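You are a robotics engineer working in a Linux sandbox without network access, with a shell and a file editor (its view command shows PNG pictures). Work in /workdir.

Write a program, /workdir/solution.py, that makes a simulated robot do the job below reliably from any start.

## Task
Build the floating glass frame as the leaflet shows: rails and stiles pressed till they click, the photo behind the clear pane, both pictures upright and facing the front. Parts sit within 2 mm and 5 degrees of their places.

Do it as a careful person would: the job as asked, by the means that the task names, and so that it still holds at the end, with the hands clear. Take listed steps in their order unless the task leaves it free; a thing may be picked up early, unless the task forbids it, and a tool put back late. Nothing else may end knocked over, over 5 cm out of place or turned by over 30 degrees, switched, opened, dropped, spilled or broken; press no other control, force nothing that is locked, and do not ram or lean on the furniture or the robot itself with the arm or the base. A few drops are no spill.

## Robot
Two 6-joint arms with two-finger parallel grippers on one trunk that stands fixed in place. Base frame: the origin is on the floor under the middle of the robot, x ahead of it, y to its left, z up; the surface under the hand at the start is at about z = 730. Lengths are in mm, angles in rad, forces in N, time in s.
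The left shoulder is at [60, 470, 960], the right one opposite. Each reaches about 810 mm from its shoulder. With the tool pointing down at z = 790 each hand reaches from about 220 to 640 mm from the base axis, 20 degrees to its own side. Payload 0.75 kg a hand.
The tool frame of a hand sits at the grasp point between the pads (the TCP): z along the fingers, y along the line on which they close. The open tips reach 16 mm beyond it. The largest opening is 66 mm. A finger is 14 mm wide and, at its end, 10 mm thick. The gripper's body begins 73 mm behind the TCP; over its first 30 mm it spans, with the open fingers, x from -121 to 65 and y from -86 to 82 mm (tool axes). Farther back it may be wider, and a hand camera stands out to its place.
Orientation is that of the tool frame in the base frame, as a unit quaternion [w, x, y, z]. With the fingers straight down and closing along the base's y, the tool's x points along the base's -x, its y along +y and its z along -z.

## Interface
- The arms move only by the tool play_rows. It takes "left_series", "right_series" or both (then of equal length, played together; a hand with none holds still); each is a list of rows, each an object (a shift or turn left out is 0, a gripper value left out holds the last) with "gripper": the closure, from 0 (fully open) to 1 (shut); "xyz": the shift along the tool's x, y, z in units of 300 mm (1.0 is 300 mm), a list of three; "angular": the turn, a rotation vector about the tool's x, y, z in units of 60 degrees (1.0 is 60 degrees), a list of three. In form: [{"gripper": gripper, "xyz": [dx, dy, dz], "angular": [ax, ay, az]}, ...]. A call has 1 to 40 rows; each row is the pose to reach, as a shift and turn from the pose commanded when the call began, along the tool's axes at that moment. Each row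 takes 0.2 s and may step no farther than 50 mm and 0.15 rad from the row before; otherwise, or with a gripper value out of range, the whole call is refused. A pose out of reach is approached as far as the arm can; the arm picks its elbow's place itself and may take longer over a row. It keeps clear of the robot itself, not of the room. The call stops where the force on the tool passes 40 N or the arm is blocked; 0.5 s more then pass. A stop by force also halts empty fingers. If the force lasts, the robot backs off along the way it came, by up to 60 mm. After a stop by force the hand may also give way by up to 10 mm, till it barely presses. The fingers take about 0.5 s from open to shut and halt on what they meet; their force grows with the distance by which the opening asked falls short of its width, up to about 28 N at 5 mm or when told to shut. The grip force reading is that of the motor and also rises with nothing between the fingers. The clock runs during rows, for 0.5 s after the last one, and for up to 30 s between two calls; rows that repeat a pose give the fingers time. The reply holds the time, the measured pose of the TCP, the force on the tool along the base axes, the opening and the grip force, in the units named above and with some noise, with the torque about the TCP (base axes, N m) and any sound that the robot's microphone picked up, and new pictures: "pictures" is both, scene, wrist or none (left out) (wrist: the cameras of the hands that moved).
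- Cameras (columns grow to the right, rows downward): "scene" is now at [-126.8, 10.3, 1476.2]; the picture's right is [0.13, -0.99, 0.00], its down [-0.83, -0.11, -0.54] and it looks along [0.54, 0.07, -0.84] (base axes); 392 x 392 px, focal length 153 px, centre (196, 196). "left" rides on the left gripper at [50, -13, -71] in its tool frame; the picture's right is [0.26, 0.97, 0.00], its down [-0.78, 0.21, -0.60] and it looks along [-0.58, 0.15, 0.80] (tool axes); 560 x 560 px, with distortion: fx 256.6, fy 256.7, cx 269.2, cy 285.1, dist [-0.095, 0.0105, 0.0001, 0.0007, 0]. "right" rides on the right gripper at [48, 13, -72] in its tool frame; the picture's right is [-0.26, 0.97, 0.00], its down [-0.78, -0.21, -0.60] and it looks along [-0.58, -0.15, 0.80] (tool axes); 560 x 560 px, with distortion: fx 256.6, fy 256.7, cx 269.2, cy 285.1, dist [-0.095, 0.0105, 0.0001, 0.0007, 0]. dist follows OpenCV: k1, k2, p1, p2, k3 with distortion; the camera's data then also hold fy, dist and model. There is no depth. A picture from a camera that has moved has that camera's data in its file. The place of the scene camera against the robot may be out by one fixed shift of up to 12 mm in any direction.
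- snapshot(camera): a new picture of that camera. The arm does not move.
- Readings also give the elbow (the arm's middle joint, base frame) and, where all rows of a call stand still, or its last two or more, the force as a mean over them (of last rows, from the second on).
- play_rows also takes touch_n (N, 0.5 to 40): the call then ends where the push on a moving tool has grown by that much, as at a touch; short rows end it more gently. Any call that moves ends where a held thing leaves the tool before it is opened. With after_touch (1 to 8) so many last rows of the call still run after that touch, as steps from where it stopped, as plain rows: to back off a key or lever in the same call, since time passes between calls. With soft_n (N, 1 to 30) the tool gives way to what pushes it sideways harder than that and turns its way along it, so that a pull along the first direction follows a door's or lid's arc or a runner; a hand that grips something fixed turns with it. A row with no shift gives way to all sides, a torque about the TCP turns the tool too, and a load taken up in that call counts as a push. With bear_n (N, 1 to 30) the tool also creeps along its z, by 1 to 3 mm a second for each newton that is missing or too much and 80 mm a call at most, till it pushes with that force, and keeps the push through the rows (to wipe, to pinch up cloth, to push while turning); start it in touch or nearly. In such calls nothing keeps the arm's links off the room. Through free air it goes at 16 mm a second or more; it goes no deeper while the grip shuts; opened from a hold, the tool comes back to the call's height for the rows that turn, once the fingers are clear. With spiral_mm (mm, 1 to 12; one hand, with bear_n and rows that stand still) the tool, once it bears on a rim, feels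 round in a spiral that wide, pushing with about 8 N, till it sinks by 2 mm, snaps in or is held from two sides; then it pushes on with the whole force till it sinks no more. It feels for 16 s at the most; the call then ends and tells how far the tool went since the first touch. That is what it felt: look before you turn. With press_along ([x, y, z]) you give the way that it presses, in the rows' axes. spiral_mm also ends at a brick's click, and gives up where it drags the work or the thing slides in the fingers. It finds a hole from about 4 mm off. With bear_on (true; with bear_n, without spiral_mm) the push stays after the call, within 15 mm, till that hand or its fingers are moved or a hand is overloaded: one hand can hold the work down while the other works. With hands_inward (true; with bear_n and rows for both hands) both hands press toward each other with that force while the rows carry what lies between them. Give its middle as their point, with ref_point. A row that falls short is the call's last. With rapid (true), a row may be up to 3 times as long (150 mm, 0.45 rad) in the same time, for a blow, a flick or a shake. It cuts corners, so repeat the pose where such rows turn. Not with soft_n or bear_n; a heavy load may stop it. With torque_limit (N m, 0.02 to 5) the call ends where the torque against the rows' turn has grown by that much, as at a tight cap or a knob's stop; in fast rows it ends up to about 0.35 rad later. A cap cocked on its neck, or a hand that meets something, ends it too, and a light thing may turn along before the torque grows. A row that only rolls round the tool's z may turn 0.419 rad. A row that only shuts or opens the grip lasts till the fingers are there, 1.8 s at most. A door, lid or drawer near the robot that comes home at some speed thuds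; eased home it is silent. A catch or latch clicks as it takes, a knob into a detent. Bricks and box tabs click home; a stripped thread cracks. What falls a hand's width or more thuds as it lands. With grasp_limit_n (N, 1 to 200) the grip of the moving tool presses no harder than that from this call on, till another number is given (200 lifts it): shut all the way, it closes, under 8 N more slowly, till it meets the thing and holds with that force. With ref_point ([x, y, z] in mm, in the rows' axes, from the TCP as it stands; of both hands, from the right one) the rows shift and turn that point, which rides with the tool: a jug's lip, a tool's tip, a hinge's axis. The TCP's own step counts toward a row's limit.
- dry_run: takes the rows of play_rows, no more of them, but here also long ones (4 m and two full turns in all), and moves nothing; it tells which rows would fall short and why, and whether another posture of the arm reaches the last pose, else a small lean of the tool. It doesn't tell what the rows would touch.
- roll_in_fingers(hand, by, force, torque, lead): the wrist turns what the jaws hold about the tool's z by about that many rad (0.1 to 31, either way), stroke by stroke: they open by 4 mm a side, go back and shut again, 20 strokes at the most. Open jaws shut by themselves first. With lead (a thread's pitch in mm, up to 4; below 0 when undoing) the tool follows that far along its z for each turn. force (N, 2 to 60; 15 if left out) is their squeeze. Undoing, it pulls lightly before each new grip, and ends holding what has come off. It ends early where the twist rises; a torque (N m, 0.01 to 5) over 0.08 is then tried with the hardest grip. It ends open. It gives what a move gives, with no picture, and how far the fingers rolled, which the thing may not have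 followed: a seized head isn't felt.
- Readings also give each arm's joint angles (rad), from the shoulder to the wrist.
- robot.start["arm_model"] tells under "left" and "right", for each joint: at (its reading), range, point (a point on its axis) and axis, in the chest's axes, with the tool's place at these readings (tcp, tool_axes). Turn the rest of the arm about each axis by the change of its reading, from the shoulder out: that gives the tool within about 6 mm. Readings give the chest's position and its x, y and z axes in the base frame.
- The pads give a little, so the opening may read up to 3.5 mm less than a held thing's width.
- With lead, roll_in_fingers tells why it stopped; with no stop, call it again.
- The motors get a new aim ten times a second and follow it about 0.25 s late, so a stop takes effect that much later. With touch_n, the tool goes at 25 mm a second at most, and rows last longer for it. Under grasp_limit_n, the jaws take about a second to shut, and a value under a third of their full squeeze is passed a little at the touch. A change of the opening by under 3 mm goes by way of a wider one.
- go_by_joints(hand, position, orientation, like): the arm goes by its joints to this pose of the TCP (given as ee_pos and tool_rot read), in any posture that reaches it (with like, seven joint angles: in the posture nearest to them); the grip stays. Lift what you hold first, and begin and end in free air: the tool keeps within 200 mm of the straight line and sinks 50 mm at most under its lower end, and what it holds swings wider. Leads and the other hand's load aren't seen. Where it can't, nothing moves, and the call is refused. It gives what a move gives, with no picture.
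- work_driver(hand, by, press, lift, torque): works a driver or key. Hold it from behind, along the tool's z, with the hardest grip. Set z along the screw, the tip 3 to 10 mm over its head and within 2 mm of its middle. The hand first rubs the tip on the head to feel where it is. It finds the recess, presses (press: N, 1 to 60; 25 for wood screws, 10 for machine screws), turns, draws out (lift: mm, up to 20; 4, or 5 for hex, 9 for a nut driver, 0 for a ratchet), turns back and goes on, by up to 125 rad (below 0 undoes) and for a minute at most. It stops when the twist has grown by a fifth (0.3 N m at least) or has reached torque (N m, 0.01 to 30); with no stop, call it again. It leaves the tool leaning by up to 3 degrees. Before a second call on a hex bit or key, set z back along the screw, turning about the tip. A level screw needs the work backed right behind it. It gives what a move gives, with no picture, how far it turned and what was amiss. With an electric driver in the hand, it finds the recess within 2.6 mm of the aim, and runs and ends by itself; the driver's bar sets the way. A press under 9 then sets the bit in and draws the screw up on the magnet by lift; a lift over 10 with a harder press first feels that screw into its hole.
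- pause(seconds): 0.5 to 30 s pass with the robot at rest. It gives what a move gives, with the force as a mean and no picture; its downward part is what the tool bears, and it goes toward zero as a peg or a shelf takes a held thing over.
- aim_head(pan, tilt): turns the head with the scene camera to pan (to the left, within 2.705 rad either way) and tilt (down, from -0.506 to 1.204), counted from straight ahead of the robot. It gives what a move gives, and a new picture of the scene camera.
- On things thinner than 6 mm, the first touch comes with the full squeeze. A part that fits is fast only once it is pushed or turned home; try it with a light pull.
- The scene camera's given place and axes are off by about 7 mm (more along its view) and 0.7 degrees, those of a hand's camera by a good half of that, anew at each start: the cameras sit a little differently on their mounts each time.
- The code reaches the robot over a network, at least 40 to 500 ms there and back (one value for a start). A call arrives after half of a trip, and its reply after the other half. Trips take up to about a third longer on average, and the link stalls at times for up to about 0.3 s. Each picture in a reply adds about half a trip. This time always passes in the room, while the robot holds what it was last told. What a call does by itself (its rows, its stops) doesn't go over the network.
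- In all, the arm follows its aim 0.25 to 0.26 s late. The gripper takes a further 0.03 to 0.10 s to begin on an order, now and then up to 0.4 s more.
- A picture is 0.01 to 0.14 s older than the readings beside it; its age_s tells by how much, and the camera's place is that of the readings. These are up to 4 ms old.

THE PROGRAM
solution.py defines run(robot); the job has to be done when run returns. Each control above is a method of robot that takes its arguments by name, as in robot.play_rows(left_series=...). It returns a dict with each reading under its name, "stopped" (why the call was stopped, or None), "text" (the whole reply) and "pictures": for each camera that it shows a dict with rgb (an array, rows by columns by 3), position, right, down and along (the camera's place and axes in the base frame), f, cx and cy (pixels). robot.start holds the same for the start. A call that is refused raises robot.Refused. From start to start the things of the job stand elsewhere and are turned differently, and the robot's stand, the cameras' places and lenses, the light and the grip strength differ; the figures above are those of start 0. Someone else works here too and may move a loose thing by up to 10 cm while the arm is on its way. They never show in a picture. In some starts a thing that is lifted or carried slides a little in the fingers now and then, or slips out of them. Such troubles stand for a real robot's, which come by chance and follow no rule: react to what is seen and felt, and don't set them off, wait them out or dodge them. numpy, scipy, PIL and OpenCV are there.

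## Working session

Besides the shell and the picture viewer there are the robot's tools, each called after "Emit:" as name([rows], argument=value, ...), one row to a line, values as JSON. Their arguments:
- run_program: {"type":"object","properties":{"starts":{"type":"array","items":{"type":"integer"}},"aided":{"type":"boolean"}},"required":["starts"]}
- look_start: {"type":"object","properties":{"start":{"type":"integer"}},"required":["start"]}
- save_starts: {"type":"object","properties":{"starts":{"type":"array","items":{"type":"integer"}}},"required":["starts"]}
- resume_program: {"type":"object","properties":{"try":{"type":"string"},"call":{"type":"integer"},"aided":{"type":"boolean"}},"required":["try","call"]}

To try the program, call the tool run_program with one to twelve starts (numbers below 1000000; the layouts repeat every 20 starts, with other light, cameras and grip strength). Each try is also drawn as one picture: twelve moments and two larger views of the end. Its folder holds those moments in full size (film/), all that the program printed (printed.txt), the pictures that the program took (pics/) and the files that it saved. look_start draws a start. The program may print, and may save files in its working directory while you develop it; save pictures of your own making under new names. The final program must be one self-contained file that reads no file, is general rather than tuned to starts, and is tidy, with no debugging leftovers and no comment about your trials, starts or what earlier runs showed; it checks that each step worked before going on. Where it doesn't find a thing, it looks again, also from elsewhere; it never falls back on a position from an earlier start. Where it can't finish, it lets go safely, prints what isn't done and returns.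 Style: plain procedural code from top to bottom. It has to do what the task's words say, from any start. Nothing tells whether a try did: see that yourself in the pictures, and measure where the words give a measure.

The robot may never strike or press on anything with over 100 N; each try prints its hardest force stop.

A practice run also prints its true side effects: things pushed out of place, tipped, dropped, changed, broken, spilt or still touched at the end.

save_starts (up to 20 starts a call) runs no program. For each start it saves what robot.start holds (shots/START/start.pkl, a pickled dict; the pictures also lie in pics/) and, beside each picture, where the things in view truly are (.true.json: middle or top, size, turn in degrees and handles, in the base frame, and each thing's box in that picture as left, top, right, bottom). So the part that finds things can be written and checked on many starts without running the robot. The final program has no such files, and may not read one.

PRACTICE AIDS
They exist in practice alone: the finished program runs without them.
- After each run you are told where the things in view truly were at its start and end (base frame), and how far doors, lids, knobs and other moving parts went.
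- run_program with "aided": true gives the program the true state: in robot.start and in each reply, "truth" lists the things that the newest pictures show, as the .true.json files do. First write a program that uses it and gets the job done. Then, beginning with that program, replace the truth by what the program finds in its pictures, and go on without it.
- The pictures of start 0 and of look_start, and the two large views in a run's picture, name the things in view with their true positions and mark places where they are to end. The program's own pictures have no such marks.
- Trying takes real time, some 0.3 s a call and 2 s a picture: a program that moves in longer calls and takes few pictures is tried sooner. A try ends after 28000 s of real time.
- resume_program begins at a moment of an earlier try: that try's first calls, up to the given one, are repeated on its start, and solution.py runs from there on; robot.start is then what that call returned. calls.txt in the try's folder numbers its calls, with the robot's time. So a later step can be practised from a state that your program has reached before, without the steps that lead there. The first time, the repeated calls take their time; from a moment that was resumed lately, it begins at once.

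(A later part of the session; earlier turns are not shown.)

```bash
cd /workdir && cat src/1geo.py src/2shapes.py src/3vis.py
```

```text
"""Builds the floating glass frame with two arms.

Every part is found by fitting its shape to the edges in the hand cameras' pictures. The same fits teach the program
how far each arm truly is from its readings. One hand carries a part while the other hand's camera watches it.
Lengths are in mm; poses are 4 x 4 matrices in a frame that is tied to the plinth and lies near the base frame."""
import functools
import itertools

import cv2
import numpy as np
from scipy.spatial.transform import Rotation

# ---------------------------------------------------------------- poses

X, Y, Z = np.eye(3)
HANDS = ("left", "right")
OTHER = {"left": "right", "right": "left"}
RNG = np.random.default_rng(0)


def pose(p=(0, 0, 0), R=None):
    T = np.eye(4)
    T[:3, 3] = p
    if R is not None:
        T[:3, :3] = R
    return T


def shift(x=0.0, y=0.0, z=0.0):
    return pose((x, y, z))


def from_twist(d):
    return pose(d[:3], cv2.Rodrigues(np.array(d[3:], float))[0])


def twist(T):
    return np.r_[T[:3, 3], Rotation.from_matrix(T[:3, :3]).as_rotvec()]


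def turn(axis, degrees):
    return pose(R=cv2.Rodrigues(np.radians(degrees) * axis)[0])


def inv(T):
    return pose(-T[:3, :3].T @ T[:3, 3], T[:3, :3].T)


def apply(T, points):
    return np.asarray(points, float) @ T[:3, :3].T + T[:3, 3]


def unit(v):
    return v / np.maximum(np.linalg.norm(v, axis=-1, keepdims=True), 1e-9)


def apart(A, B):
    """Distance (mm) and angle (degrees) between two poses."""
    cosine = (np.sum(A[:3, :3] * B[:3, :3]) - 1) / 2
    return np.linalg.norm(A[:3, 3] - B[:3, 3]), np.degrees(np.arccos(np.clip(cosine, -1, 1)))


def aim(azimuth, tilt, roll=0.0):
    """Tool orientation: straight down, leaned by tilt toward azimuth, rolled about its own axis."""
    return turn(Z, azimuth) @ turn(Y, 180 - tilt) @ turn(Z, roll)


def levelled(T, like):
    """The second pose, slid and turned on the table to where the first one is."""
    D = T @ inv(like)
    return pose([*T[:2, 3], like[2, 3]]) @ turn(Z, np.degrees(np.arctan2(D[1, 0], D[0, 0]))) @ pose(R=like[:3, :3])


def spread(mm, degrees, T=np.eye(4)):
    """Covariance of the pose T, in its own axes, from deviations along and about the world's axes."""
    axes = np.kron(np.eye(2), T[:3, :3])
    return axes.T @ np.diag(np.r_[np.ones(3) * mm, np.radians(np.ones(3) * degrees)] ** 2 + 1e-10) @ axes


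# ---------------------------------------------------------------- shapes

UNKNOWN, BOARD, WALNUT, BLACK, PALE, WHITE, GLASS, STAND, HOLLOW, PRINT, HAND = range(11)
COLOURS = np.log([[135, 118, 100], [205, 175, 125], [125, 75, 55], [42, 42, 46], [215, 170, 105], [215, 212, 205],
                  [110, 165, 145], [150, 105, 70], [18, 14, 12], [130, 95, 60], [35, 35, 35]])
FAINT = np.zeros((len(COLOURS),) * 2, bool)    # pairs of materials whose common edge often does not show
FAINT[BLACK, HOLLOW] = FAINT[[PALE, WHITE], BOARD] = FAINT[[PALE, WHITE, GLASS, STAND], UNKNOWN] = True
CORNER_PAIRS = [(a, b) for a in range(8) for b in range(a) if bin(a ^ b).count("1") == 1]
FACES = np.array([(0, 1, 3), (4, 7, 5), (0, 5, 1), (2, 3, 7), (0, 2, 6), (1, 7, 3)])


def box(x0, x1, y0, y1, z0, z1):
    return np.array(list(itertools.product((x0, x1), (y0, y1), (z0, z1))), float)


def wedge(z0, rect0, z1, rect1):
    """Corners of a solid that runs from one rectangle (x0, x1, y0, y1) to another."""
    corners = box(*rect0, z0, z1)
    corners[1::2] = box(*rect1, z0, z1)[1::2]
    return corners


def cut(blocks, hole):
    """The boxes that remain when a box is taken out of some boxes."""
    rest = []
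    for block in blocks:
        lo, hi = block[0].copy(), block[7].copy()
        if (hole[0] >= hi).any() or (hole[7] <= lo).any():
            rest.append(block)
            continue
        for k in range(3):
            for end, limit, other in ((lo, hole[0, k], hi), (hi, hole[7, k], lo)):
                if lo[k] < limit < hi[k]:
                    far = other.copy()
                    far[k] = limit
                    rest.append(box(*np.sort([end, far], axis=0).T.ravel()))
                    end[k] = limit
    return rest


def planes_of(solids):
    """The six outward planes (normal, offset) of each solid."""
    solids = np.array(solids)
    a, b, c = (solids[:, FACES[:, k]] for k in range(3))
    normals = unit(np.cross(b - a, c - a))
    normals *= np.sign(np.sum(normals * (a - solids.mean(1, keepdims=True)), axis=2, keepdims=True))
    return np.concatenate([normals, np.sum(normals * a, axis=2, keepdims=True)], axis=2)


def shape(solids, holes=(), pins=(), pitch=3.0, bulk=None):
    """A rigid thing: solids as (corners, material), box holes in the first solid, round pins along z.

    bulk lists the solids to keep clear of, where they differ from what is seen."""
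    main = [solids[0][0]]
    for hole in holes:
        main = cut(main, hole)
    rods = [(box(x - .85 * r, x + .85 * r, y - .85 * r, y + .85 * r, z0, z1), PALE) for x, y, z0, z1, r in pins]
    blocks = [(corners, solids[0][1]) for corners in main] + list(solids[1:]) + rods
    outlined = [corners for corners, material in solids if material not in (HAND, STAND)] + list(holes)
    lines = [(c[a], c[b], 0.0) for c in outlined for a, b in CORNER_PAIRS]
    lines += [(np.array([x, y, z0]), np.array([x, y, z1]), side * r) for x, y, z0, z1, r in pins for side in (-1, 1)]
    samples = [np.zeros((0, 8))]
    for k, (a, b, radius) in enumerate(lines):
        length = np.linalg.norm(b - a)
        if length > 4:
            n = int(np.clip(length / pitch, 4, 40))
            samples.append(np.c_[np.linspace(a, b, n + 2)[1:-1], np.tile([*(b - a) / length, radius, k], (n, 1))])
    samples = np.vstack(samples)
    longest = np.ptp(solids[0][0] if bulk is None else bulk[0], axis=0).argmax()
    return {"planes": planes_of([c for c, _ in blocks]), "materials": np.array([m for _, m in blocks]),
            "hollow": solids[0][0][[0, 7]] if holes else None, "bulk": bulk or [c for c, _ in list(solids) + rods],
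            "points": samples[:, :3], "tangents": samples[:, 3:6], "radii": samples[:, 6],
            "lines": samples[:, 7].astype(int), "crosswise": np.abs(samples[:, 3 + longest]) < .5}


def hand_solids(opening, grow=0.0):
    """The gripper in its tool frame: fingers, slider, wrist, camera and the housing opposite the camera."""
    sections = [(16 + grow, (-1, 9, 0, 1.5)), (-35, (-21, 19, 4, 25)), (-47, (-27, 27, 6, 28)), (-75, (-28, 27, 8, 29))]
    sections = [(z, np.add(rect, [-grow, grow, -grow, grow])) for z, rect in sections]
    fingers = [(wedge(*b, *a) + [0, opening / 2, 0]) * [1, side, 1]
               for side in (-1, 1) for a, b in zip(sections, sections[1:])]
    return fingers + [box(-32, 28, -90, 90, -109, -69), box(-50, 45, -45, 45, -235, -105),
                      box(24, 70, -40, 40, -125, -60), box(-126, -45, -32, 32, -150, -77)]


def finger_shape(side):
    return shape([(wedge(-28, (-16.4, 17.5, 3.85, 20.6), 16, (-1.2, 8.8, -.15, 1.25)) * [1, side, 1], BLACK),
                  (wedge(-60, (-34, 31, 4, 32), -24, (-23, 20, 2, 25)) * [1, side, 1], HAND)], pitch=1.5)


# ---------------------------------------------------------------- the kit

BOARD_TOP, PLINTH_HEIGHT, POCKET_DEPTH, SLOT_DEPTH = 739, 20, 7, 14
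RAIL_HEIGHT, STILE_LENGTH, GROOVE_DEPTH, TENON_LENGTH, DOWEL_LENGTH, PANE_HEIGHT = 24, 137, 5, 12, 10, 146
STANDS = {"photo pane": (19.7, 240), "clear pane": (94.7, 300), "backdrop": (115, -255)}    # on the parts board
RIMS = [(box(-1.5, 1.5, -52.5, 52.5, PANE_HEIGHT - .1, PANE_HEIGHT), GLASS),
        (box(-1.5, 1.5, -52.5, 52.5, 0, .1), GLASS),
        (box(-1.5, 1.5, -52.5, -52.4, 0, PANE_HEIGHT), GLASS), (box(-1.5, 1.5, 52.4, 52.5, 0, PANE_HEIGHT), GLASS)]
PANE = [box(-1.5, 1.5, -52.5, 52.5, 0, PANE_HEIGHT)]
STILE = shape([(box(-14, 14, -9, 9, 0, STILE_LENGTH), BLACK), (box(-7.8, 7.8, -3.8, 3.8, -TENON_LENGTH, 0), PALE)],
              [box(-3.5, 3.5, 4, 9, 0, STILE_LENGTH), box(-3.5, 3.5, -9, -4, 0, STILE_LENGTH)],
              [(0, 0, STILE_LENGTH, STILE_LENGTH + DOWEL_LENGTH, 3)])
SHAPES = {
    "board": shape([(box(-175, 175, -400, 400, -9, 0), BOARD)] +
                   [(box(x - 14, x + 14, y - 38, y + 38, 0, 22), STAND) for x, y in STANDS.values()], pitch=12),
    "plinth": shape([(box(-55, 55, -110, 110, -PLINTH_HEIGHT, 0), WALNUT)],
                    [box(-40.5, -11.5, -66.5, 66.5, -POCKET_DEPTH, 0), box(33.2, 39.2, -91, 91, -SLOT_DEPTH, 0)]),
    "bottom rail": shape([(box(-14, 14, -66, 66, 0, RAIL_HEIGHT), BLACK)],
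                         [box(-3.5, 3.5, -52.8, 52.8, RAIL_HEIGHT - GROOVE_DEPTH, RAIL_HEIGHT),
                          box(-8.4, 8.4, 52.8, 61.4, 11, RAIL_HEIGHT), box(-8.4, 8.4, -61.4, -52.8, 11, RAIL_HEIGHT)]),
    "first stile": STILE,
    "second stile": STILE,
    "photo pane": shape(RIMS + [(box(-1.7, -1.3, -32, 32, 25, 121), WHITE),
                                (box(-1.75, -1.7, -29.5, 29.5, 27.5, 118.5), PRINT)], bulk=PANE),
    "clear pane": shape(RIMS, bulk=PANE),
    "top rail": shape([(box(-14, 14, -66, 66, 0, 16), BLACK)]),
    "backdrop": shape([(box(-2.5, 2.5, -90, 90, 0, 215), WHITE), (box(-2.55, -2.5, -73, 73, 22, 201), PRINT),
                       (box(2.5, 2.55, -90, 90, 0, 215), STAND)], pitch=5),
}
POCKET = shift(-26, 0, -POCKET_DEPTH)
PLACES = {    # on the plinth
    "bottom rail": POCKET,
    "first stile": POCKET @ shift(0, 57, RAIL_HEIGHT),
    "second stile": POCKET @ shift(0, -57, RAIL_HEIGHT),
    "photo pane": POCKET @ shift(1.75, 0, RAIL_HEIGHT - GROOVE_DEPTH),
    "clear pane": POCKET @ shift(-1.75, 0, RAIL_HEIGHT - GROOVE_DEPTH),
    "top rail": POCKET @ shift(0, 0, RAIL_HEIGHT + STILE_LENGTH),
    "backdrop": shift(36.2, 0, -SLOT_DEPTH),
}
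STILES, RAILS = ("first stile", "second stile"), ("bottom rail", "top rail")
PANES = ("photo pane", "clear pane")
END_FOR_END = shift(z=STILE_LENGTH) @ turn(Y, 180)
STILE_LIES = [shift(z=z) @ turn(Z, yaw) @ turn(Y, -90) @ turn(Z, roll) @ shift(z=-STILE_LENGTH / 2)
              for z, roll in ((14, 0), (9, 90)) for yaw in (90, -90)]    # on a narrow or a wide face, along y

# ---------------------------------------------------------------- fitting shapes to the edges in pictures


def node(T, cov=None, parent=None, form=None):
    """A pose on a parent node, with its covariance and the shape that it carries."""
    return {"T": T, "cov": cov, "parent": parent, "shape": form}


def chain(n):
    return [] if n is None else chain(n["parent"]) + [n]


def where(n):
    return n["T"] if n["parent"] is None else where(n["parent"]) @ n["T"]


def camera_pose(picture):
    axes = np.c_[picture["right"], picture["down"], picture["along"]]
    return pose(picture["position"], Rotation.from_matrix(axes).as_matrix())


def make_view(picture, camera_node):
    return {"image": cv2.GaussianBlur(picture["rgb"].astype(np.float32), (0, 0), .5) + 12, "node": camera_node,
            "f": np.array([picture["f"], picture.get("fy", picture["f"])]),
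            "centre": np.array([picture["cx"], picture["cy"]]) - .5, "dist": np.array(picture.get("dist", np.zeros(5)))}


def project(view, points):
    """Pixels of points given in the camera's frame; far off the picture for what it cannot see."""
    xy = points[:, :2] / np.maximum(points[:, 2:], 1e-3)
    r2 = np.sum(xy * xy, axis=1, keepdims=True)
    k1, k2, p1, p2 = view["dist"][:4]
    bent = xy * (1 + k1 * r2 + k2 * r2 * r2) + 2 * xy * (xy @ [p2, p1])[:, None] + r2 * [p2, p1]
    return np.where(r2 < 4.5, bent * view["f"] + view["centre"], -1e4)


def in_picture(view, pixels):
    return (pixels > 5).all(1) & (pixels < view["image"].shape[0] - 6).all(1)


def cast(things, origin, rays):
    """What rays from a point meet first: distance, material, surface normal and index of the thing."""
    count = len(rays)
    depth, material = np.full(count, np.inf), np.full(count, UNKNOWN)
    normal, owner = np.zeros((count, 3)), np.full(count, -1)
    for index, thing in enumerate(things):
        T, form = where(thing), thing["shape"]
        start, ways = apply(inv(T), origin), rays @ T[:3, :3]
        planes = form["planes"].transpose(1, 0, 2)
        slope = planes[..., :3] @ ways.T
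        slope[slope == 0] = 1e-9
        reach = (planes[..., 3] - planes[..., :3] @ start)[..., None] / slope
        entries = np.where(slope < 0, reach, -np.inf)
        enter, leave = entries.max(0), np.where(slope > 0, reach, np.inf).min(0)
        enter[(enter > leave) | (enter < 1)] = np.inf
        distance = enter.min(0)
        nearer = np.flatnonzero(distance < depth)
        block = enter[:, nearer].argmin(0)
        depth[nearer], owner[nearer] = distance[nearer], index
        material[nearer] = form["materials"][block]
        normal[nearer] = planes[entries[:, block, nearer].argmax(0), block, :3] @ T[:3, :3].T
        if form["hollow"] is not None:
            spot = start + ways[nearer] * distance[nearer, None]
            inside = ((spot > form["hollow"][0] + .02) & (spot < form["hollow"][1] - .02)).all(1)
            material[nearer[inside]] = HOLLOW
    return depth, material, normal, owner


def in_sight(view, things, points):
    """Which of the points lie in the picture with none of the things before them."""
    camera = where(view["node"])
    rays = points - camera[:3, 3]
    depth = cast(things, camera[:3, 3], unit(rays))[0]
    return in_picture(view, project(view, apply(inv(camera), points))) & (depth > np.linalg.norm(rays, axis=1) - 2)


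def visible_edges(view, things):
    """Points on the things' edges that the view should show, with the step in colour to expect at each."""
    camera = where(view["node"])
    parts = []
    for index, thing in enumerate(things):
        T, form = where(thing), thing["shape"]
        points, tangents = apply(T, form["points"]), form["tangents"] @ T[:3, :3].T
        sideways = unit(np.cross(points - camera[:3, 3], tangents))
        probe = np.full(len(points), .8 if form["materials"][0] == GLASS else .05)
        parts.append((points + form["radii"][:, None] * sideways, tangents, sideways, np.abs(form["radii"]), probe,
                      np.full(len(points), index), form["lines"] + 1000 * index, form["crosswise"]))
    parts = [np.concatenate(p) for p in zip(*parts)]
    shown = in_picture(view, project(view, apply(inv(camera), parts[0])))
    points, tangents, sideways, radius, probe, owner, line, crosswise = (p[shown] for p in parts)
    pixels = project(view, apply(inv(camera), points))
    along = project(view, apply(inv(camera), points + .1 * tangents)) - pixels
    rays = points - camera[:3, 3]
    distance = np.linalg.norm(rays, axis=1)
    aside = sideways * (probe * distance / view["f"][0] + .25 * radius)[:, None]
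    (da, ma, na, oa), (db, mb, nb, ob) = (cast(things, camera[:3, 3], unit(rays + s * aside)) for s in (1, -1))
    slack = 1 + 3 * radius + 2 * probe
    keep = (np.minimum(da, db) > distance - slack) & (ma != HAND) & (mb != HAND)
    keep &= np.linalg.norm(along, axis=1) * distance / view["f"][0] > .02
    keep &= ((oa == owner) & (da < distance + 2 * slack)) | ((ob == owner) & (db < distance + 2 * slack))
    keep &= ((ma != mb) | (np.sum(na * nb, axis=1) < .8)) & ((ma != HOLLOW) | (mb != HOLLOW))
    step = COLOURS[ma] - COLOURS[mb]
    step -= .7 * step.mean(1, keepdims=True)
    green = (ma == GLASS).astype(float) - (mb == GLASS)
    step = np.where(green[:, None] != 0, green[:, None] * [-1.6, 1.1, .5], unit(step))
    signed = ma != mb
    step[~signed] = 3 ** -.5
    edges = {"points": points, "pixels": pixels, "across": unit(along[:, ::-1] * [-1, 1]), "owner": owner,
             "line": line, "crosswise": crosswise, "step": step, "signed": signed,
             "plain": signed & ~FAINT[ma, mb] & ~FAINT[mb, ma]}
    return {key: value[keep] for key, value in edges.items()}


def edge_candidates(view, edges, reach):
    """For each edge point the best colour steps across it within reach: their offsets (px) and strengths."""
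    offsets = np.arange(-reach - 2, reach + 2.1, .5)
    across = edges["across"]
    profile = 0
    for slide in (-1.5, 0, 1.5):
        at = edges["pixels"] + slide * across[:, ::-1] * [-1, 1]
        grid = (at[:, None] + offsets[None, :, None] * across[:, None]).astype(np.float32)
        profile = profile + cv2.remap(view["image"], grid, None, cv2.INTER_CUBIC, borderMode=cv2.BORDER_REPLICATE) / 3
    rise = profile[:, 4:] - profile[:, :-4]
    level = (profile[:, 4:] + profile[:, :-4]) / 2
    contrast = np.einsum("nsc,nc->ns", rise / level, edges["step"])
    slope = np.einsum("nsc,nc->ns", rise, edges["step"] / level.mean(1))
    flip = np.where(edges["signed"][:, None], 1, np.sign(contrast))
    contrast, slope = contrast * flip, slope * flip
    left, mid, right = slope[:, :-2], slope[:, 1:-1], slope[:, 2:]
    peak = np.where((mid > left) & (mid >= right), np.maximum(contrast[:, 1:-1], 0), 0)
    best = np.argsort(-peak, axis=1)[:, :2 + int(reach // 3)]
    left, mid, right, peak = (np.take_along_axis(a, best, 1) for a in (left, mid, right, peak))
    place = offsets[3:-3][best] + .25 * (left - right) / np.minimum(left - 2 * mid + right, -1e-9)
    return np.where(peak > 0, place, 0), peak ** 2 / (peak ** 2 + .12 ** 2) * np.where(edges["signed"], 1, .6)[:, None]


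def edge_jacobian(view, edges, things, free):
    """How far each edge point moves across its edge (px) when the free nodes move."""
    camera = where(view["node"])
    local = apply(inv(camera), edges["points"])
    gradient = np.stack([np.sum((project(view, local + .01 * axis) - edges["pixels"]) * edges["across"], axis=1) / .01
                         for axis in (X, Y, Z)], axis=1) @ camera[:3, :3].T
    J = np.zeros((len(local), 6 * len(free)))
    for k, n in enumerate(free):
        carries = np.array([any(n is c for c in chain(t)) for t in things], float)[edges["owner"]]
        carries -= any(n is c for c in chain(view["node"]))
        T = where(n)
        g = gradient @ T[:3, :3] * carries[:, None]
        J[:, 6 * k:6 * k + 6] = np.c_[g, np.cross(apply(inv(T), edges["points"]), g)]
    return J


def edge_trust(lines):
    """The weight of each edge point: points on one line share much of their error."""
    _, line, members = np.unique(lines, return_inverse=True, return_counts=True)
    return 1 / (.3 ** 2 + members[line] * .2 ** 2)


def agreement(residuals, place, strength, width):
    """Per point and candidate: how well it bears out the given offsets of the edge points."""
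    return strength * np.exp(-.5 * ((residuals[..., None] - place) / width) ** 2)


def coarse_search(J, place, strength, mean, cov):
    """The change of the poses that most edge points agree on, by sampling ever closer to the best samples."""
    pick = RNG.permutation(len(J))[:300]
    J, place, strength = J[pick], place[pick], strength[pick]
    root = np.linalg.cholesky(cov)
    _, effect, ways = np.linalg.svd(J @ root, full_matrices=False)
    ways = root @ ways[:int(np.clip(np.sum(effect > 8), 1, 14))].T
    grid = np.arange(-70, 70.1, .5)
    centre, scatter = np.zeros(ways.shape[1]), np.eye(ways.shape[1])
    for width in (4, 3, 2.5, 2, 1.6, 1.3, 1.1, 1):
        table = np.log1p(4 * agreement(grid[:, None], place, strength, width).max(2)).T.astype(np.float32)
        trials = centre + RNG.standard_normal((1500, len(centre))) @ np.linalg.cholesky(scatter).T
        trials[0], trials[1] = centre, 0
        cells = np.clip(np.rint((trials @ (J @ ways).T + J @ mean + 70) * 2), 0, len(grid) - 1).astype(int)
        cost = 1.5 * np.sum(trials ** 2, axis=1) - table[np.arange(len(J)), cells].sum(1) * 260 / max(len(J), 100)
        best = trials[np.argsort(cost)[:40]]
        centre = best[:10].mean(0)
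        scatter = .8 * np.cov(best.T) + .1 * scatter
    return mean + ways @ best[0]


def joint_covariance(nodes):
    cov = np.zeros((6 * len(nodes),) * 2)
    for k, n in enumerate(nodes):
        cov[6 * k:6 * k + 6, 6 * k:6 * k + 6] = n["cov"]
    return cov


def fit(views, things, free):
    """Move the free nodes so that the things' edges lie on the pictures' edges; update their covariances.

    Returns for each thing how many of its edge points were found, how many should show and how many might, and the
    first two counts again for the edges that run across its length."""
    start, prior = [n["T"] for n in free], joint_covariance(free)
    precision, reach = np.linalg.inv(prior), None
    while reach != 3:
        found = [(v, e) for v in views for e in [visible_edges(v, things)] if len(e["owner"])]
        if not found:
            return np.zeros((len(things), 5))
        J = np.vstack([edge_jacobian(v, e, things, free) for v, e in found])
        if reach is None:
            reach = int(np.clip(2.5 * np.sqrt(np.percentile(np.sum(J @ prior * J, axis=1), 90)), 5, 60))
        else:
            reach = 14 if reach > 20 else 5 if reach > 5 else 3
        place, strength = (np.vstack(a) for a in zip(*[edge_candidates(v, e, reach) for v, e in found]))
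        trust = np.concatenate([edge_trust(e["line"]) for _, e in found])
        back = np.concatenate([twist(inv(n["T"]) @ T) for n, T in zip(free, start)])
        change = coarse_search(J, place, strength, back, prior) if reach > 5 else np.zeros(len(back))
        for width in (2.5, 2, 1.5, 1.2, 1, 1, .8, .8) if reach > 3 else (.8, .7, .6, .6, .6):
            votes = agreement(J @ change, place, strength, width)
            total = votes.sum(1) + 1e-9
            weight = total / (total + .25) * trust
            information = precision + J.T @ (J * weight[:, None])
            change = np.linalg.solve(information, precision @ back + J.T @ (weight * (votes * place).sum(1) / total))
        for k, n in enumerate(free):
            n["T"] = n["T"] @ from_twist(change[6 * k:6 * k + 6])
    cov = np.linalg.inv(information)
    for k, n in enumerate(free):
        n["cov"] = cov[6 * k:6 * k + 6, 6 * k:6 * k + 6]
    owner, signed, plain, crosswise = (np.concatenate([e[key] for _, e in found])
                                       for key in ("owner", "signed", "plain", "crosswise"))
    hit = signed & (agreement(J @ change, place, strength, .8).max(1) > .2)
    kinds = (hit, hit | plain, signed, hit & crosswise, (hit | plain) & crosswise)
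    return np.stack([np.bincount(owner[kind], minlength=len(things)) for kind in kinds], axis=1)


def save(nodes):
    return [(n, n["T"], n["cov"]) for n in nodes]


def restore(saved):
    for n, T, cov in saved:
        n["T"], n["cov"] = T, cov


def best_fit(views, things, free, good, doubts, firm=()):
    """Fit again, trusting the free nodes ever less, until the counts are good; keep the best fit.

    Firm nodes are fitted too, but always trusted alike."""
    before, tries = save([*free, *firm]), []
    for doubt in doubts:
        restore(before)
        for n in free:
            n["cov"] = n["cov"] * doubt ** 2
        counts = fit(views, things, [*free, *firm])
        tries.append((good(counts), counts[:, 0].sum() * doubt ** -.03, counts, save([*free, *firm])))
        if tries[-1][0]:
            break
    _, _, counts, after = max(tries, key=lambda t: t[:2])
    restore(after)
    return counts
```

```bash
cd /workdir && cat src/4arm.py
```

```text
# ---------------------------------------------------------------- the arms: geometry and what is learnt of it

SHOULDERS = {"left": shift(60, 470, 960), "right": shift(60, -470, 960)}
LINKS = [(2, 0, 0), (1, 0, 0), (1, 60, 300), (2, 0, 300), (1, 0, 0), (2, 0, 0)]    # axis, offset along x and z
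UPPER_ARM, FOREARM, TOOL = np.hypot(60, 300), 300, shift(z=199.8)
LOWEST, HIGHEST = np.array([-1.9, -1.3, .42, -2.85, .28, -2.85]), np.array([1.9, 1.12, 2.75, 2.85, 2.05, 2.85])
RESTING = {"left": np.array([-.15, -.45, 1.9, 0, 1.5, 0]), "right": np.array([.15, -.45, 1.9, 0, 1.5, 0])}
STIFFNESS = np.array([150, 230, 280, 70, 90, 8])    # of the joints, in N m a radian
WORK_CENTRE = shift(500, 0, 760)
# How an arm may differ from its readings: joint offsets, bending under its weight, joint errors that change on the
# way, the pose of its stand against the plinth, and the pose of the tool on the wrist.
WANDER = np.radians([.1, .12, .15, .3, .3, .3])
ARM_DOUBT = np.r_[np.radians([.7, .7, .9, 2, 2, 3]), np.radians([0, .3, .5, 1.5, 1.5, 0]), WANDER,
                  12, 12, 4, np.radians([.1, .1, 1.2]), 3, 3, 3, np.radians([1, 1, 1])] + 1e-6
ARM, THING = {}, {}


def frames(geometry, q):
    """The frames of the six joints and of the tool."""
    T, poses = geometry[0], []
    for (axis, x, z), c, s in zip(LINKS, np.cos(q), np.sin(q)):
        T = T @ np.array([[c, -s, 0, x], [s, c, 0, 0], [0, 0, 1, z], [0, 0, 0, 1]] if axis == 2 else
                         [[c, 0, s, x], [0, 1, 0, 0], [-s, 0, c, z], [0, 0, 0, 1]])
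        poses.append(T)
    return poses + [T @ geometry[1]]


def angles(geometry, T):
    """The joint angles that put the tool at T, or as near to it as the arm reaches."""
    T = inv(geometry[0]) @ T @ inv(geometry[1])
    x, y, z = T[:3, 3]
    reach = min(np.sqrt(x * x + y * y + z * z), UPPER_ARM + FOREARM - .01)
    upper, lower = (np.arccos(np.clip((a * a + reach * reach - b * b) / (2 * a * reach), -1, 1))
                    for a, b in ((UPPER_ARM, FOREARM), (FOREARM, UPPER_ARM)))
    heading, lean = np.arctan2(y, x), np.arctan2(np.hypot(x, y), z)
    M = (turn(Z, np.degrees(heading)) @ turn(Y, np.degrees(lean + lower))).T @ T
    shoulder = lean - upper - np.arctan2(60, 300)
    return np.array([heading, shoulder, lean + lower - shoulder, np.arctan2(M[1, 2], M[0, 2]),
                     np.arccos(np.clip(M[2, 2], -1, 1)), np.arctan2(M[2, 1], -M[2, 0])])


def nominal(hand):
    return SHOULDERS[hand], TOOL


def learnt(hand, errors):
    return WORK_CENTRE @ from_twist(errors[18:24]) @ inv(WORK_CENTRE) @ SHOULDERS[hand], TOOL @ from_twist(errors[24:])


def bend(hand, q, errors):
    """True joint angles less those that are read."""
    joints = frames(nominal(hand), q)
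    weight = apply(joints[-1], [0, 0, -110])
    load = [np.cross(weight - T[:3, 3], -Z) @ T[:3, axis] / 300 for T, (axis, _, _) in zip(joints, LINKS)]
    return errors[:6] + errors[6:12] * load + errors[12:18]


def as_read(hand, q):
    read = q
    for _ in range(3):
        read = q - bend(hand, read, ARM[hand]["errors"])
    return read


def true_tool(hand, errors):
    read = ARM[hand]["read"]
    return frames(learnt(hand, errors), read + bend(hand, read, errors))[-1]


def tool(hand):
    return ARM[hand]["tool"]["T"]


def posture(hand, T, leeway=0.0):
    """True joint angles for a tool pose, or None where it is not well within reach."""
    q = angles(ARM[hand]["geometry"], T)
    return q if (q > LOWEST - leeway).all() and (q < HIGHEST + leeway).all() else None


def take_reading(hand, T=None):
    """Bring an arm's true posture up to date, with a newly read tool pose if there is one."""
    arm = ARM[hand]
    if T is not None:
        read = angles(nominal(hand), T)
        keep = np.exp(-np.abs(read - arm.get("read", read)).sum() / 1.5)
        fade = np.r_[np.ones(12), np.full(6, keep), np.ones(12)]
        arm["read"], arm["errors"], arm["doubt"] = read, arm["errors"] * fade, arm["doubt"] * np.outer(fade, fade)
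        arm["doubt"][12:18, 12:18] += np.diag(WANDER ** 2) * (1 - keep ** 2)
    arm["geometry"] = learnt(hand, arm["errors"])
    arm["q"] = arm["read"] + bend(hand, arm["read"], arm["errors"])
    arm["tool"]["T"] = frames(arm["geometry"], arm["q"])[-1]


def predict_tool(hand):
    """Give the tool's node the covariance that the arm's errors imply; return their effect on the tool."""
    arm = ARM[hand]
    arm["doubt"] += np.diag(np.r_[np.zeros(12), WANDER * .15, .1, .1, .05, 0, 0, 2e-4, np.zeros(6)] ** 2)
    back = inv(tool(hand))
    effect = np.stack([twist(back @ true_tool(hand, arm["errors"] + 1e-4 * e)) / 1e-4 for e in np.eye(30)], axis=1)
    arm["tool"]["cov"] = effect @ arm["doubt"] @ effect.T + spread(.02, .01)
    return effect, arm["tool"]["cov"]


def learn_arm(hand, effect, prior):
    """Kalman step: take over into the arm's errors what the pictures made of the tool's node."""
    arm = ARM[hand]
    gain = arm["doubt"] @ effect.T @ np.linalg.inv(prior)
    for _ in range(3):
        arm["errors"] = arm["errors"] + gain @ twist(inv(true_tool(hand, arm["errors"])) @ tool(hand))
    arm["doubt"] = arm["doubt"] - gain @ (prior - arm["tool"]["cov"]) @ gain.T
    take_reading(hand)


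# ---------------------------------------------------------------- keeping clear of things


def body(solids):
    """Solids made ready for distance queries: their planes, and points along their edges."""
    ends = np.array(solids)[:, CORNER_PAIRS].reshape(-1, 2, 3)
    counts = np.minimum(np.linalg.norm(ends[:, 0] - ends[:, 1], axis=1) // 14, 14).astype(int) + 2
    edge = np.repeat(np.arange(len(ends)), counts)
    share = (np.arange(len(edge)) - (np.cumsum(counts) - counts)[edge]) / (counts[edge] - 1)
    points = ends[edge, 0] + share[:, None] * (ends[edge, 1] - ends[edge, 0])
    return planes_of(solids).transpose(1, 0, 2).astype(np.float32), np.unique(points, axis=0)


def distance(points, planes):
    """A lower bound on the least distance between some points and some solids."""
    if not len(points):
        return np.inf
    return float((planes[..., :3] @ points.T.astype(np.float32) - planes[..., 3:]).max(0).min())


def held(hand):
    return [name for name, thing in THING.items() if thing["parent"] is ARM[hand]["tool"]]


def holder(name):
    return next((hand for hand in HANDS if name in held(hand)), None)


def bulk(name, T=None):
    return [apply(where(THING[name]) if T is None else T, solid) for solid in SHAPES[name]["bulk"]]


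def carried(hand):
    """The hand and what it holds, in the tool's frame."""
    return hand_solids(ARM[hand]["opening"]) + [s for name in held(hand) for s in bulk(name, THING[name]["T"])]


def arm_solids(hand, q):
    joints = frames(ARM[hand]["geometry"], q)
    return [apply(joints[1], box(-45, 105, -45, 45, 0, 345)), apply(joints[2], box(-45, 45, -45, 45, 0, 335))] + \
           [apply(joints[-1], solid) for solid in carried(hand)]


def surroundings(without=()):
    """The robot's own stand, the table, the leaflet, whatever lies beside the board, and the things not in a hand."""
    solids = [box(-400, 190, -650, 650, 0, 836), box(-260, -100, -70, 70, 0, 1600)]
    solids += [apply(T, box(-190, 70, -70, 70, -130, 45)) for T in SHOULDERS.values()]
    solids.append(box(0, 1500, -1500, 1500, 0, BOARD_TOP - 9))
    if "board" in THING:
        beyond = [box(250, 900, -1500, 1500, -9, 275), box(50, 900, -1500, -450, -9, 45)]
        solids += [apply(where(THING["board"]), solid) for solid in beyond]
    return solids + [s for name in THING if name not in [*without, *held("left"), *held("right")] for s in bulk(name)]


def obstacles(hand, without=(), extra=()):
    return body(surroundings(without) + arm_solids(OTHER[hand], ARM[OTHER[hand]]["q"]) + list(extra))


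def clearance(hand, q, mover, world):
    """The least distance between the world and the arm with the mover on its wrist."""
    joints = frames(ARM[hand]["geometry"], q)
    near = apply(inv(joints[-1]), world[1])
    forearm = joints[2][:3, 3] + np.outer(np.arange(7) * 50, joints[2][:3, 2])
    return min(distance(apply(joints[-1], mover[1]), world[0]), distance(forearm, world[0]) - 50,
               distance(near[np.sum(near * near, axis=1) < 290 ** 2], mover[0]))


def way_length(a, b):
    return float(np.linalg.norm((a - b) * [550, 550, 400, 170, 230, 140]))


def route(hand, goal, margin=30):
    """A short way of postures to the goal that gains room as it leaves either end; None if there is none."""
    arm = ARM[hand]
    mover, world = body(carried(hand)), obstacles(hand)
    stops = [arm["q"], goal]
    room = [clearance(hand, q, mover, world) for q in stops]
    for q in stops[:2] * 40:
        T = frames(arm["geometry"], q)[-1]
        out = shift(*RNG.normal([-15, 0, 70], [35, 35, 55])) @ T @ shift(z=-RNG.uniform(0, 70))
        stops.append(posture(hand, out) if RNG.random() < .7 else
                     np.clip((stops[0] + goal) / 2 + RNG.normal([0, -.3, 0, 0, .1, 0], .35), LOWEST, HIGHEST))
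    stops = [q for q in stops if q is not None]
    known = {}

    def is_free(leg):
        if leg not in known:
            a, b = stops[leg[0]], stops[leg[1]]
            samples = np.linspace(a, b, int(way_length(a, b) / 22) + 2)[1:]
            known[leg] = all(clearance(hand, q, mover, world) >=
                             min(margin, *(r - 3 + .1 * way_length(q, end) for r, end in zip(room, stops)))
                             for q in samples[RNG.permutation(len(samples))])
        return known[leg]

    length = np.array([[way_length(a, b) for b in stops] for a in stops])
    ways = [(0, *via, 1) for n in range(3) for via in itertools.permutations(range(2, len(stops)), n)]
    for way in sorted(ways, key=lambda w: sum(length[leg] + 30 for leg in zip(w, w[1:]))):
        legs = list(zip(way, way[1:]))
        if all(known.get(leg, True) for leg in legs) and all(map(is_free, legs[::2] + legs[1::2])):
            return [stops[k] for k in way]
    return None


# ---------------------------------------------------------------- moving

ROBOT = {}


class Trouble(Exception):
    """A step did not work out."""


class Missing(Trouble):
    """A thing is not where it was thought to be."""

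    def __init__(self, name, what):
        super().__init__(f"the {name} {what}")
        self.name = name


def call(control, **arguments):
    """Use one of the robot's controls and take its readings."""
    try:
        reply = getattr(ROBOT["robot"], control)(**arguments)
    except ROBOT["robot"].Refused as refusal:
        raise Trouble(f"the robot refused: {refusal}") from refusal
    note_readings(reply)
    for line in reply["text"].splitlines():
        if line.startswith("heard"):
            ROBOT["clicks"] += line.count("snap") + line.count("click") - line.count("pop")
    return reply


def check_hold():
    """Notice a part that has left the fingers."""
    for hand, arm in ARM.items():
        for name in held(hand):
            if arm["opening"] < arm["width"] / 2:
                THING[name].update(T=where(THING[name]), parent=None)
                set_grip(hand, arm["width"] + 4)
                raise Missing(name, "has slipped out of the fingers")


def note_readings(reply):
    for hand in HANDS:
        if hand + "_ee_pos" in reply:
            w, x, y, z = reply[hand + "_tool_rot"]
            take_reading(hand, pose(reply[hand + "_ee_pos"], Rotation.from_quat([x, y, z, w]).as_matrix()))
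            ARM[hand]["opening"] = reply[hand + "_opening"]


def lead(hand, read, side):
    """How far the command must lie beyond a posture, against sag and friction, when the joints turn to this side."""
    reach = np.hypot(*(frames(nominal(hand), read)[-1] - SHOULDERS[hand])[:2, 3])
    return np.radians([0, (290 - reach) / 370, .3, 0, -.15, 0] + side * [.1, .5 + reach / 880, .21, .13, .1, .16])


def send(hand, commands):
    """Command the arm to postures, one a row. Returns whether it could follow them all."""
    arm = ARM[hand]
    poses = [frames(nominal(hand), arm["command"])[-1]]
    for a, b in zip([arm["command"], *commands], commands):
        mm, degrees = apart(poses[-1], frames(nominal(hand), b)[-1])
        parts = int(max(mm / 46, degrees / 7.8, np.abs(b - a).max() / .25)) + 1
        poses += [frames(nominal(hand), q)[-1] for q in np.linspace(a, b, parts + 1)[1:]]
    for first in range(0, len(poses) - 1, 40):
        steps = [twist(inv(poses[first]) @ T) for T in poses[first + 1:first + 41]]
        rows = [{"xyz": (d[:3] / 300).tolist(), "angular": (d[3:] / (np.pi / 3)).tolist()} for d in steps]
        reply = call("play_rows", **{hand + "_series": rows})
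        followed = not reply["stopped"] and "out of reach" not in reply["text"]
        arm["command"] = commands[-1] if followed else arm["read"] + lead(hand, arm["read"], np.zeros(6))
        check_hold()
        if reply["stopped"] and "left the tool" not in reply["stopped"]:
            raise Trouble(f"the {hand} arm was stopped: {reply['stopped']}")
        if not followed:
            return False
    return True


def play(hand, postures, touching=False):
    """Lead the arm through true postures, one a row. The joints end unstrained, so that they do not creep."""
    arm = ARM[hand]
    commands, last, side = [], arm["read"], arm["side"]
    for read in [as_read(hand, q) for q in postures]:
        turning = np.abs(read - last) > np.radians([.03, .04, .05, .12, .12, .12])
        side, last = np.where(turning, np.sign(read - last), side), np.where(turning, read, last)
        commands.append(read + lead(hand, read, side))
    arm["side"] = .4 * np.sign(side)
    commands += [commands[-1], read + lead(hand, read, arm["side"])]
    if send(hand, commands) and not touching:    # what the arm missed by is made up for from now on
        arm["command"] = arm["read"] + lead(hand, arm["read"], arm["side"])


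def bear(hand, steps, spot, jiggle=0.0):
    """Push through a spot of the tool's frame, in steps of (tool pose, force), one a row.

    The soft joints are strained so as to give just that force. Jiggling overcomes the friction in those at rest."""
    geometry, commands = ARM[hand]["geometry"], []
    path = [ARM[hand]["q"]] * 2 + [angles(geometry, T) for T, _ in steps]
    for k, (T, force) in enumerate(steps):
        q, turning = path[k + 2], path[k + 2] - path[k]
        torque = np.array([np.cross(apply(T, spot) - J[:3, 3], force) @ J[:3, axis] / 1000
                           for J, (axis, _, _) in zip(frames(geometry, q), LINKS)])
        side = np.sign(angles(geometry, shift(z=-1) @ T) - q)
        side = jiggle * RNG.choice([-1, 1], 6) if jiggle and k < len(steps) - 2 else side
        side = np.where(np.abs(turning) > np.radians(.25), np.sign(turning), side)
        read = as_read(hand, q)
        commands.append(read + lead(hand, read, side) + torque / STIFFNESS)
    ARM[hand]["side"] = .4 * side
    send(hand, commands)


def ease_off(hand):
    """Take the strain out of an arm where it stands."""
    read = ARM[hand]["read"]
    send(hand, list(np.linspace(ARM[hand]["command"], read + lead(hand, read, ARM[hand]["side"]), 4)[1:]))


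def paced(hand, stops, pace):
    """Postures along a way, a row apart, that start and end slowly."""
    fine = np.vstack([np.linspace(a, b, 10, endpoint=False) for a, b in zip(stops, stops[1:])] + [stops[-1]])
    poses = [frames(ARM[hand]["geometry"], q)[-1] for q in fine]
    cost = np.cumsum([0] + [np.max(np.divide(apart(a, b), [pace, pace / 6])) + 1e-6 for a, b in zip(poses, poses[1:])])
    t = np.linspace(0, 1, int(1.2 * cost[-1]) + 3)[1:]
    at = (t - .25 * np.sin(2 * np.pi * t) / (2 * np.pi)) * cost[-1]
    return np.stack([np.interp(at, cost, joint) for joint in fine.T], axis=1)


def make_way(hand, postures):
    """Take the other arm aside if it is empty and near where this one is to go."""
    other = OTHER[hand]
    coming = body([solid for q in postures for solid in arm_solids(hand, q)])
    if not held(other) and clearance(other, ARM[other]["q"], body(carried(other)), coming) < 45:
        travel(other, RESTING[other])


def travel(hand, goal):
    """Go to a posture through free air."""
    stops = route(hand, goal)
    if stops is None and goal is not RESTING[hand] and not held(OTHER[hand]):
        travel(OTHER[hand], RESTING[OTHER[hand]])
    stops = stops or route(hand, goal) or route(hand, goal, 12)
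    if stops is None:
        raise Trouble(f"the {hand} arm finds no free way")
    play(hand, paced(hand, stops, 34 if held(hand) else 42))
    if way_length(ARM[hand]["q"], goal) > 60:
        raise Trouble(f"the {hand} arm does not get where it should")


def glide(hand, goal, pace=12.0, touching=False):
    """Take the tool along a straight line, by pace mm a row."""
    start = tool(hand)
    d = twist(inv(start) @ goal)
    rows = int(np.max(np.divide(apart(start, goal), [pace, pace / 4]))) + 1
    play(hand, [angles(ARM[hand]["geometry"], start @ from_twist(d * (k + 1) / rows)) for k in range(rows)], touching)


def settle(hand, goal, within, tries=4):
    """Correct the tool in free air till it is within so many mm of a pose along that pose's axes."""
    for _ in range(tries):
        if (np.abs((inv(goal) @ tool(hand))[:3, 3]) > within).any():
            glide(hand, goal)


def set_grip(hand, opening):
    call("play_rows", **{hand + "_series": [{"gripper": float(np.clip(1 - opening / 66, 0, 1))}]})
```

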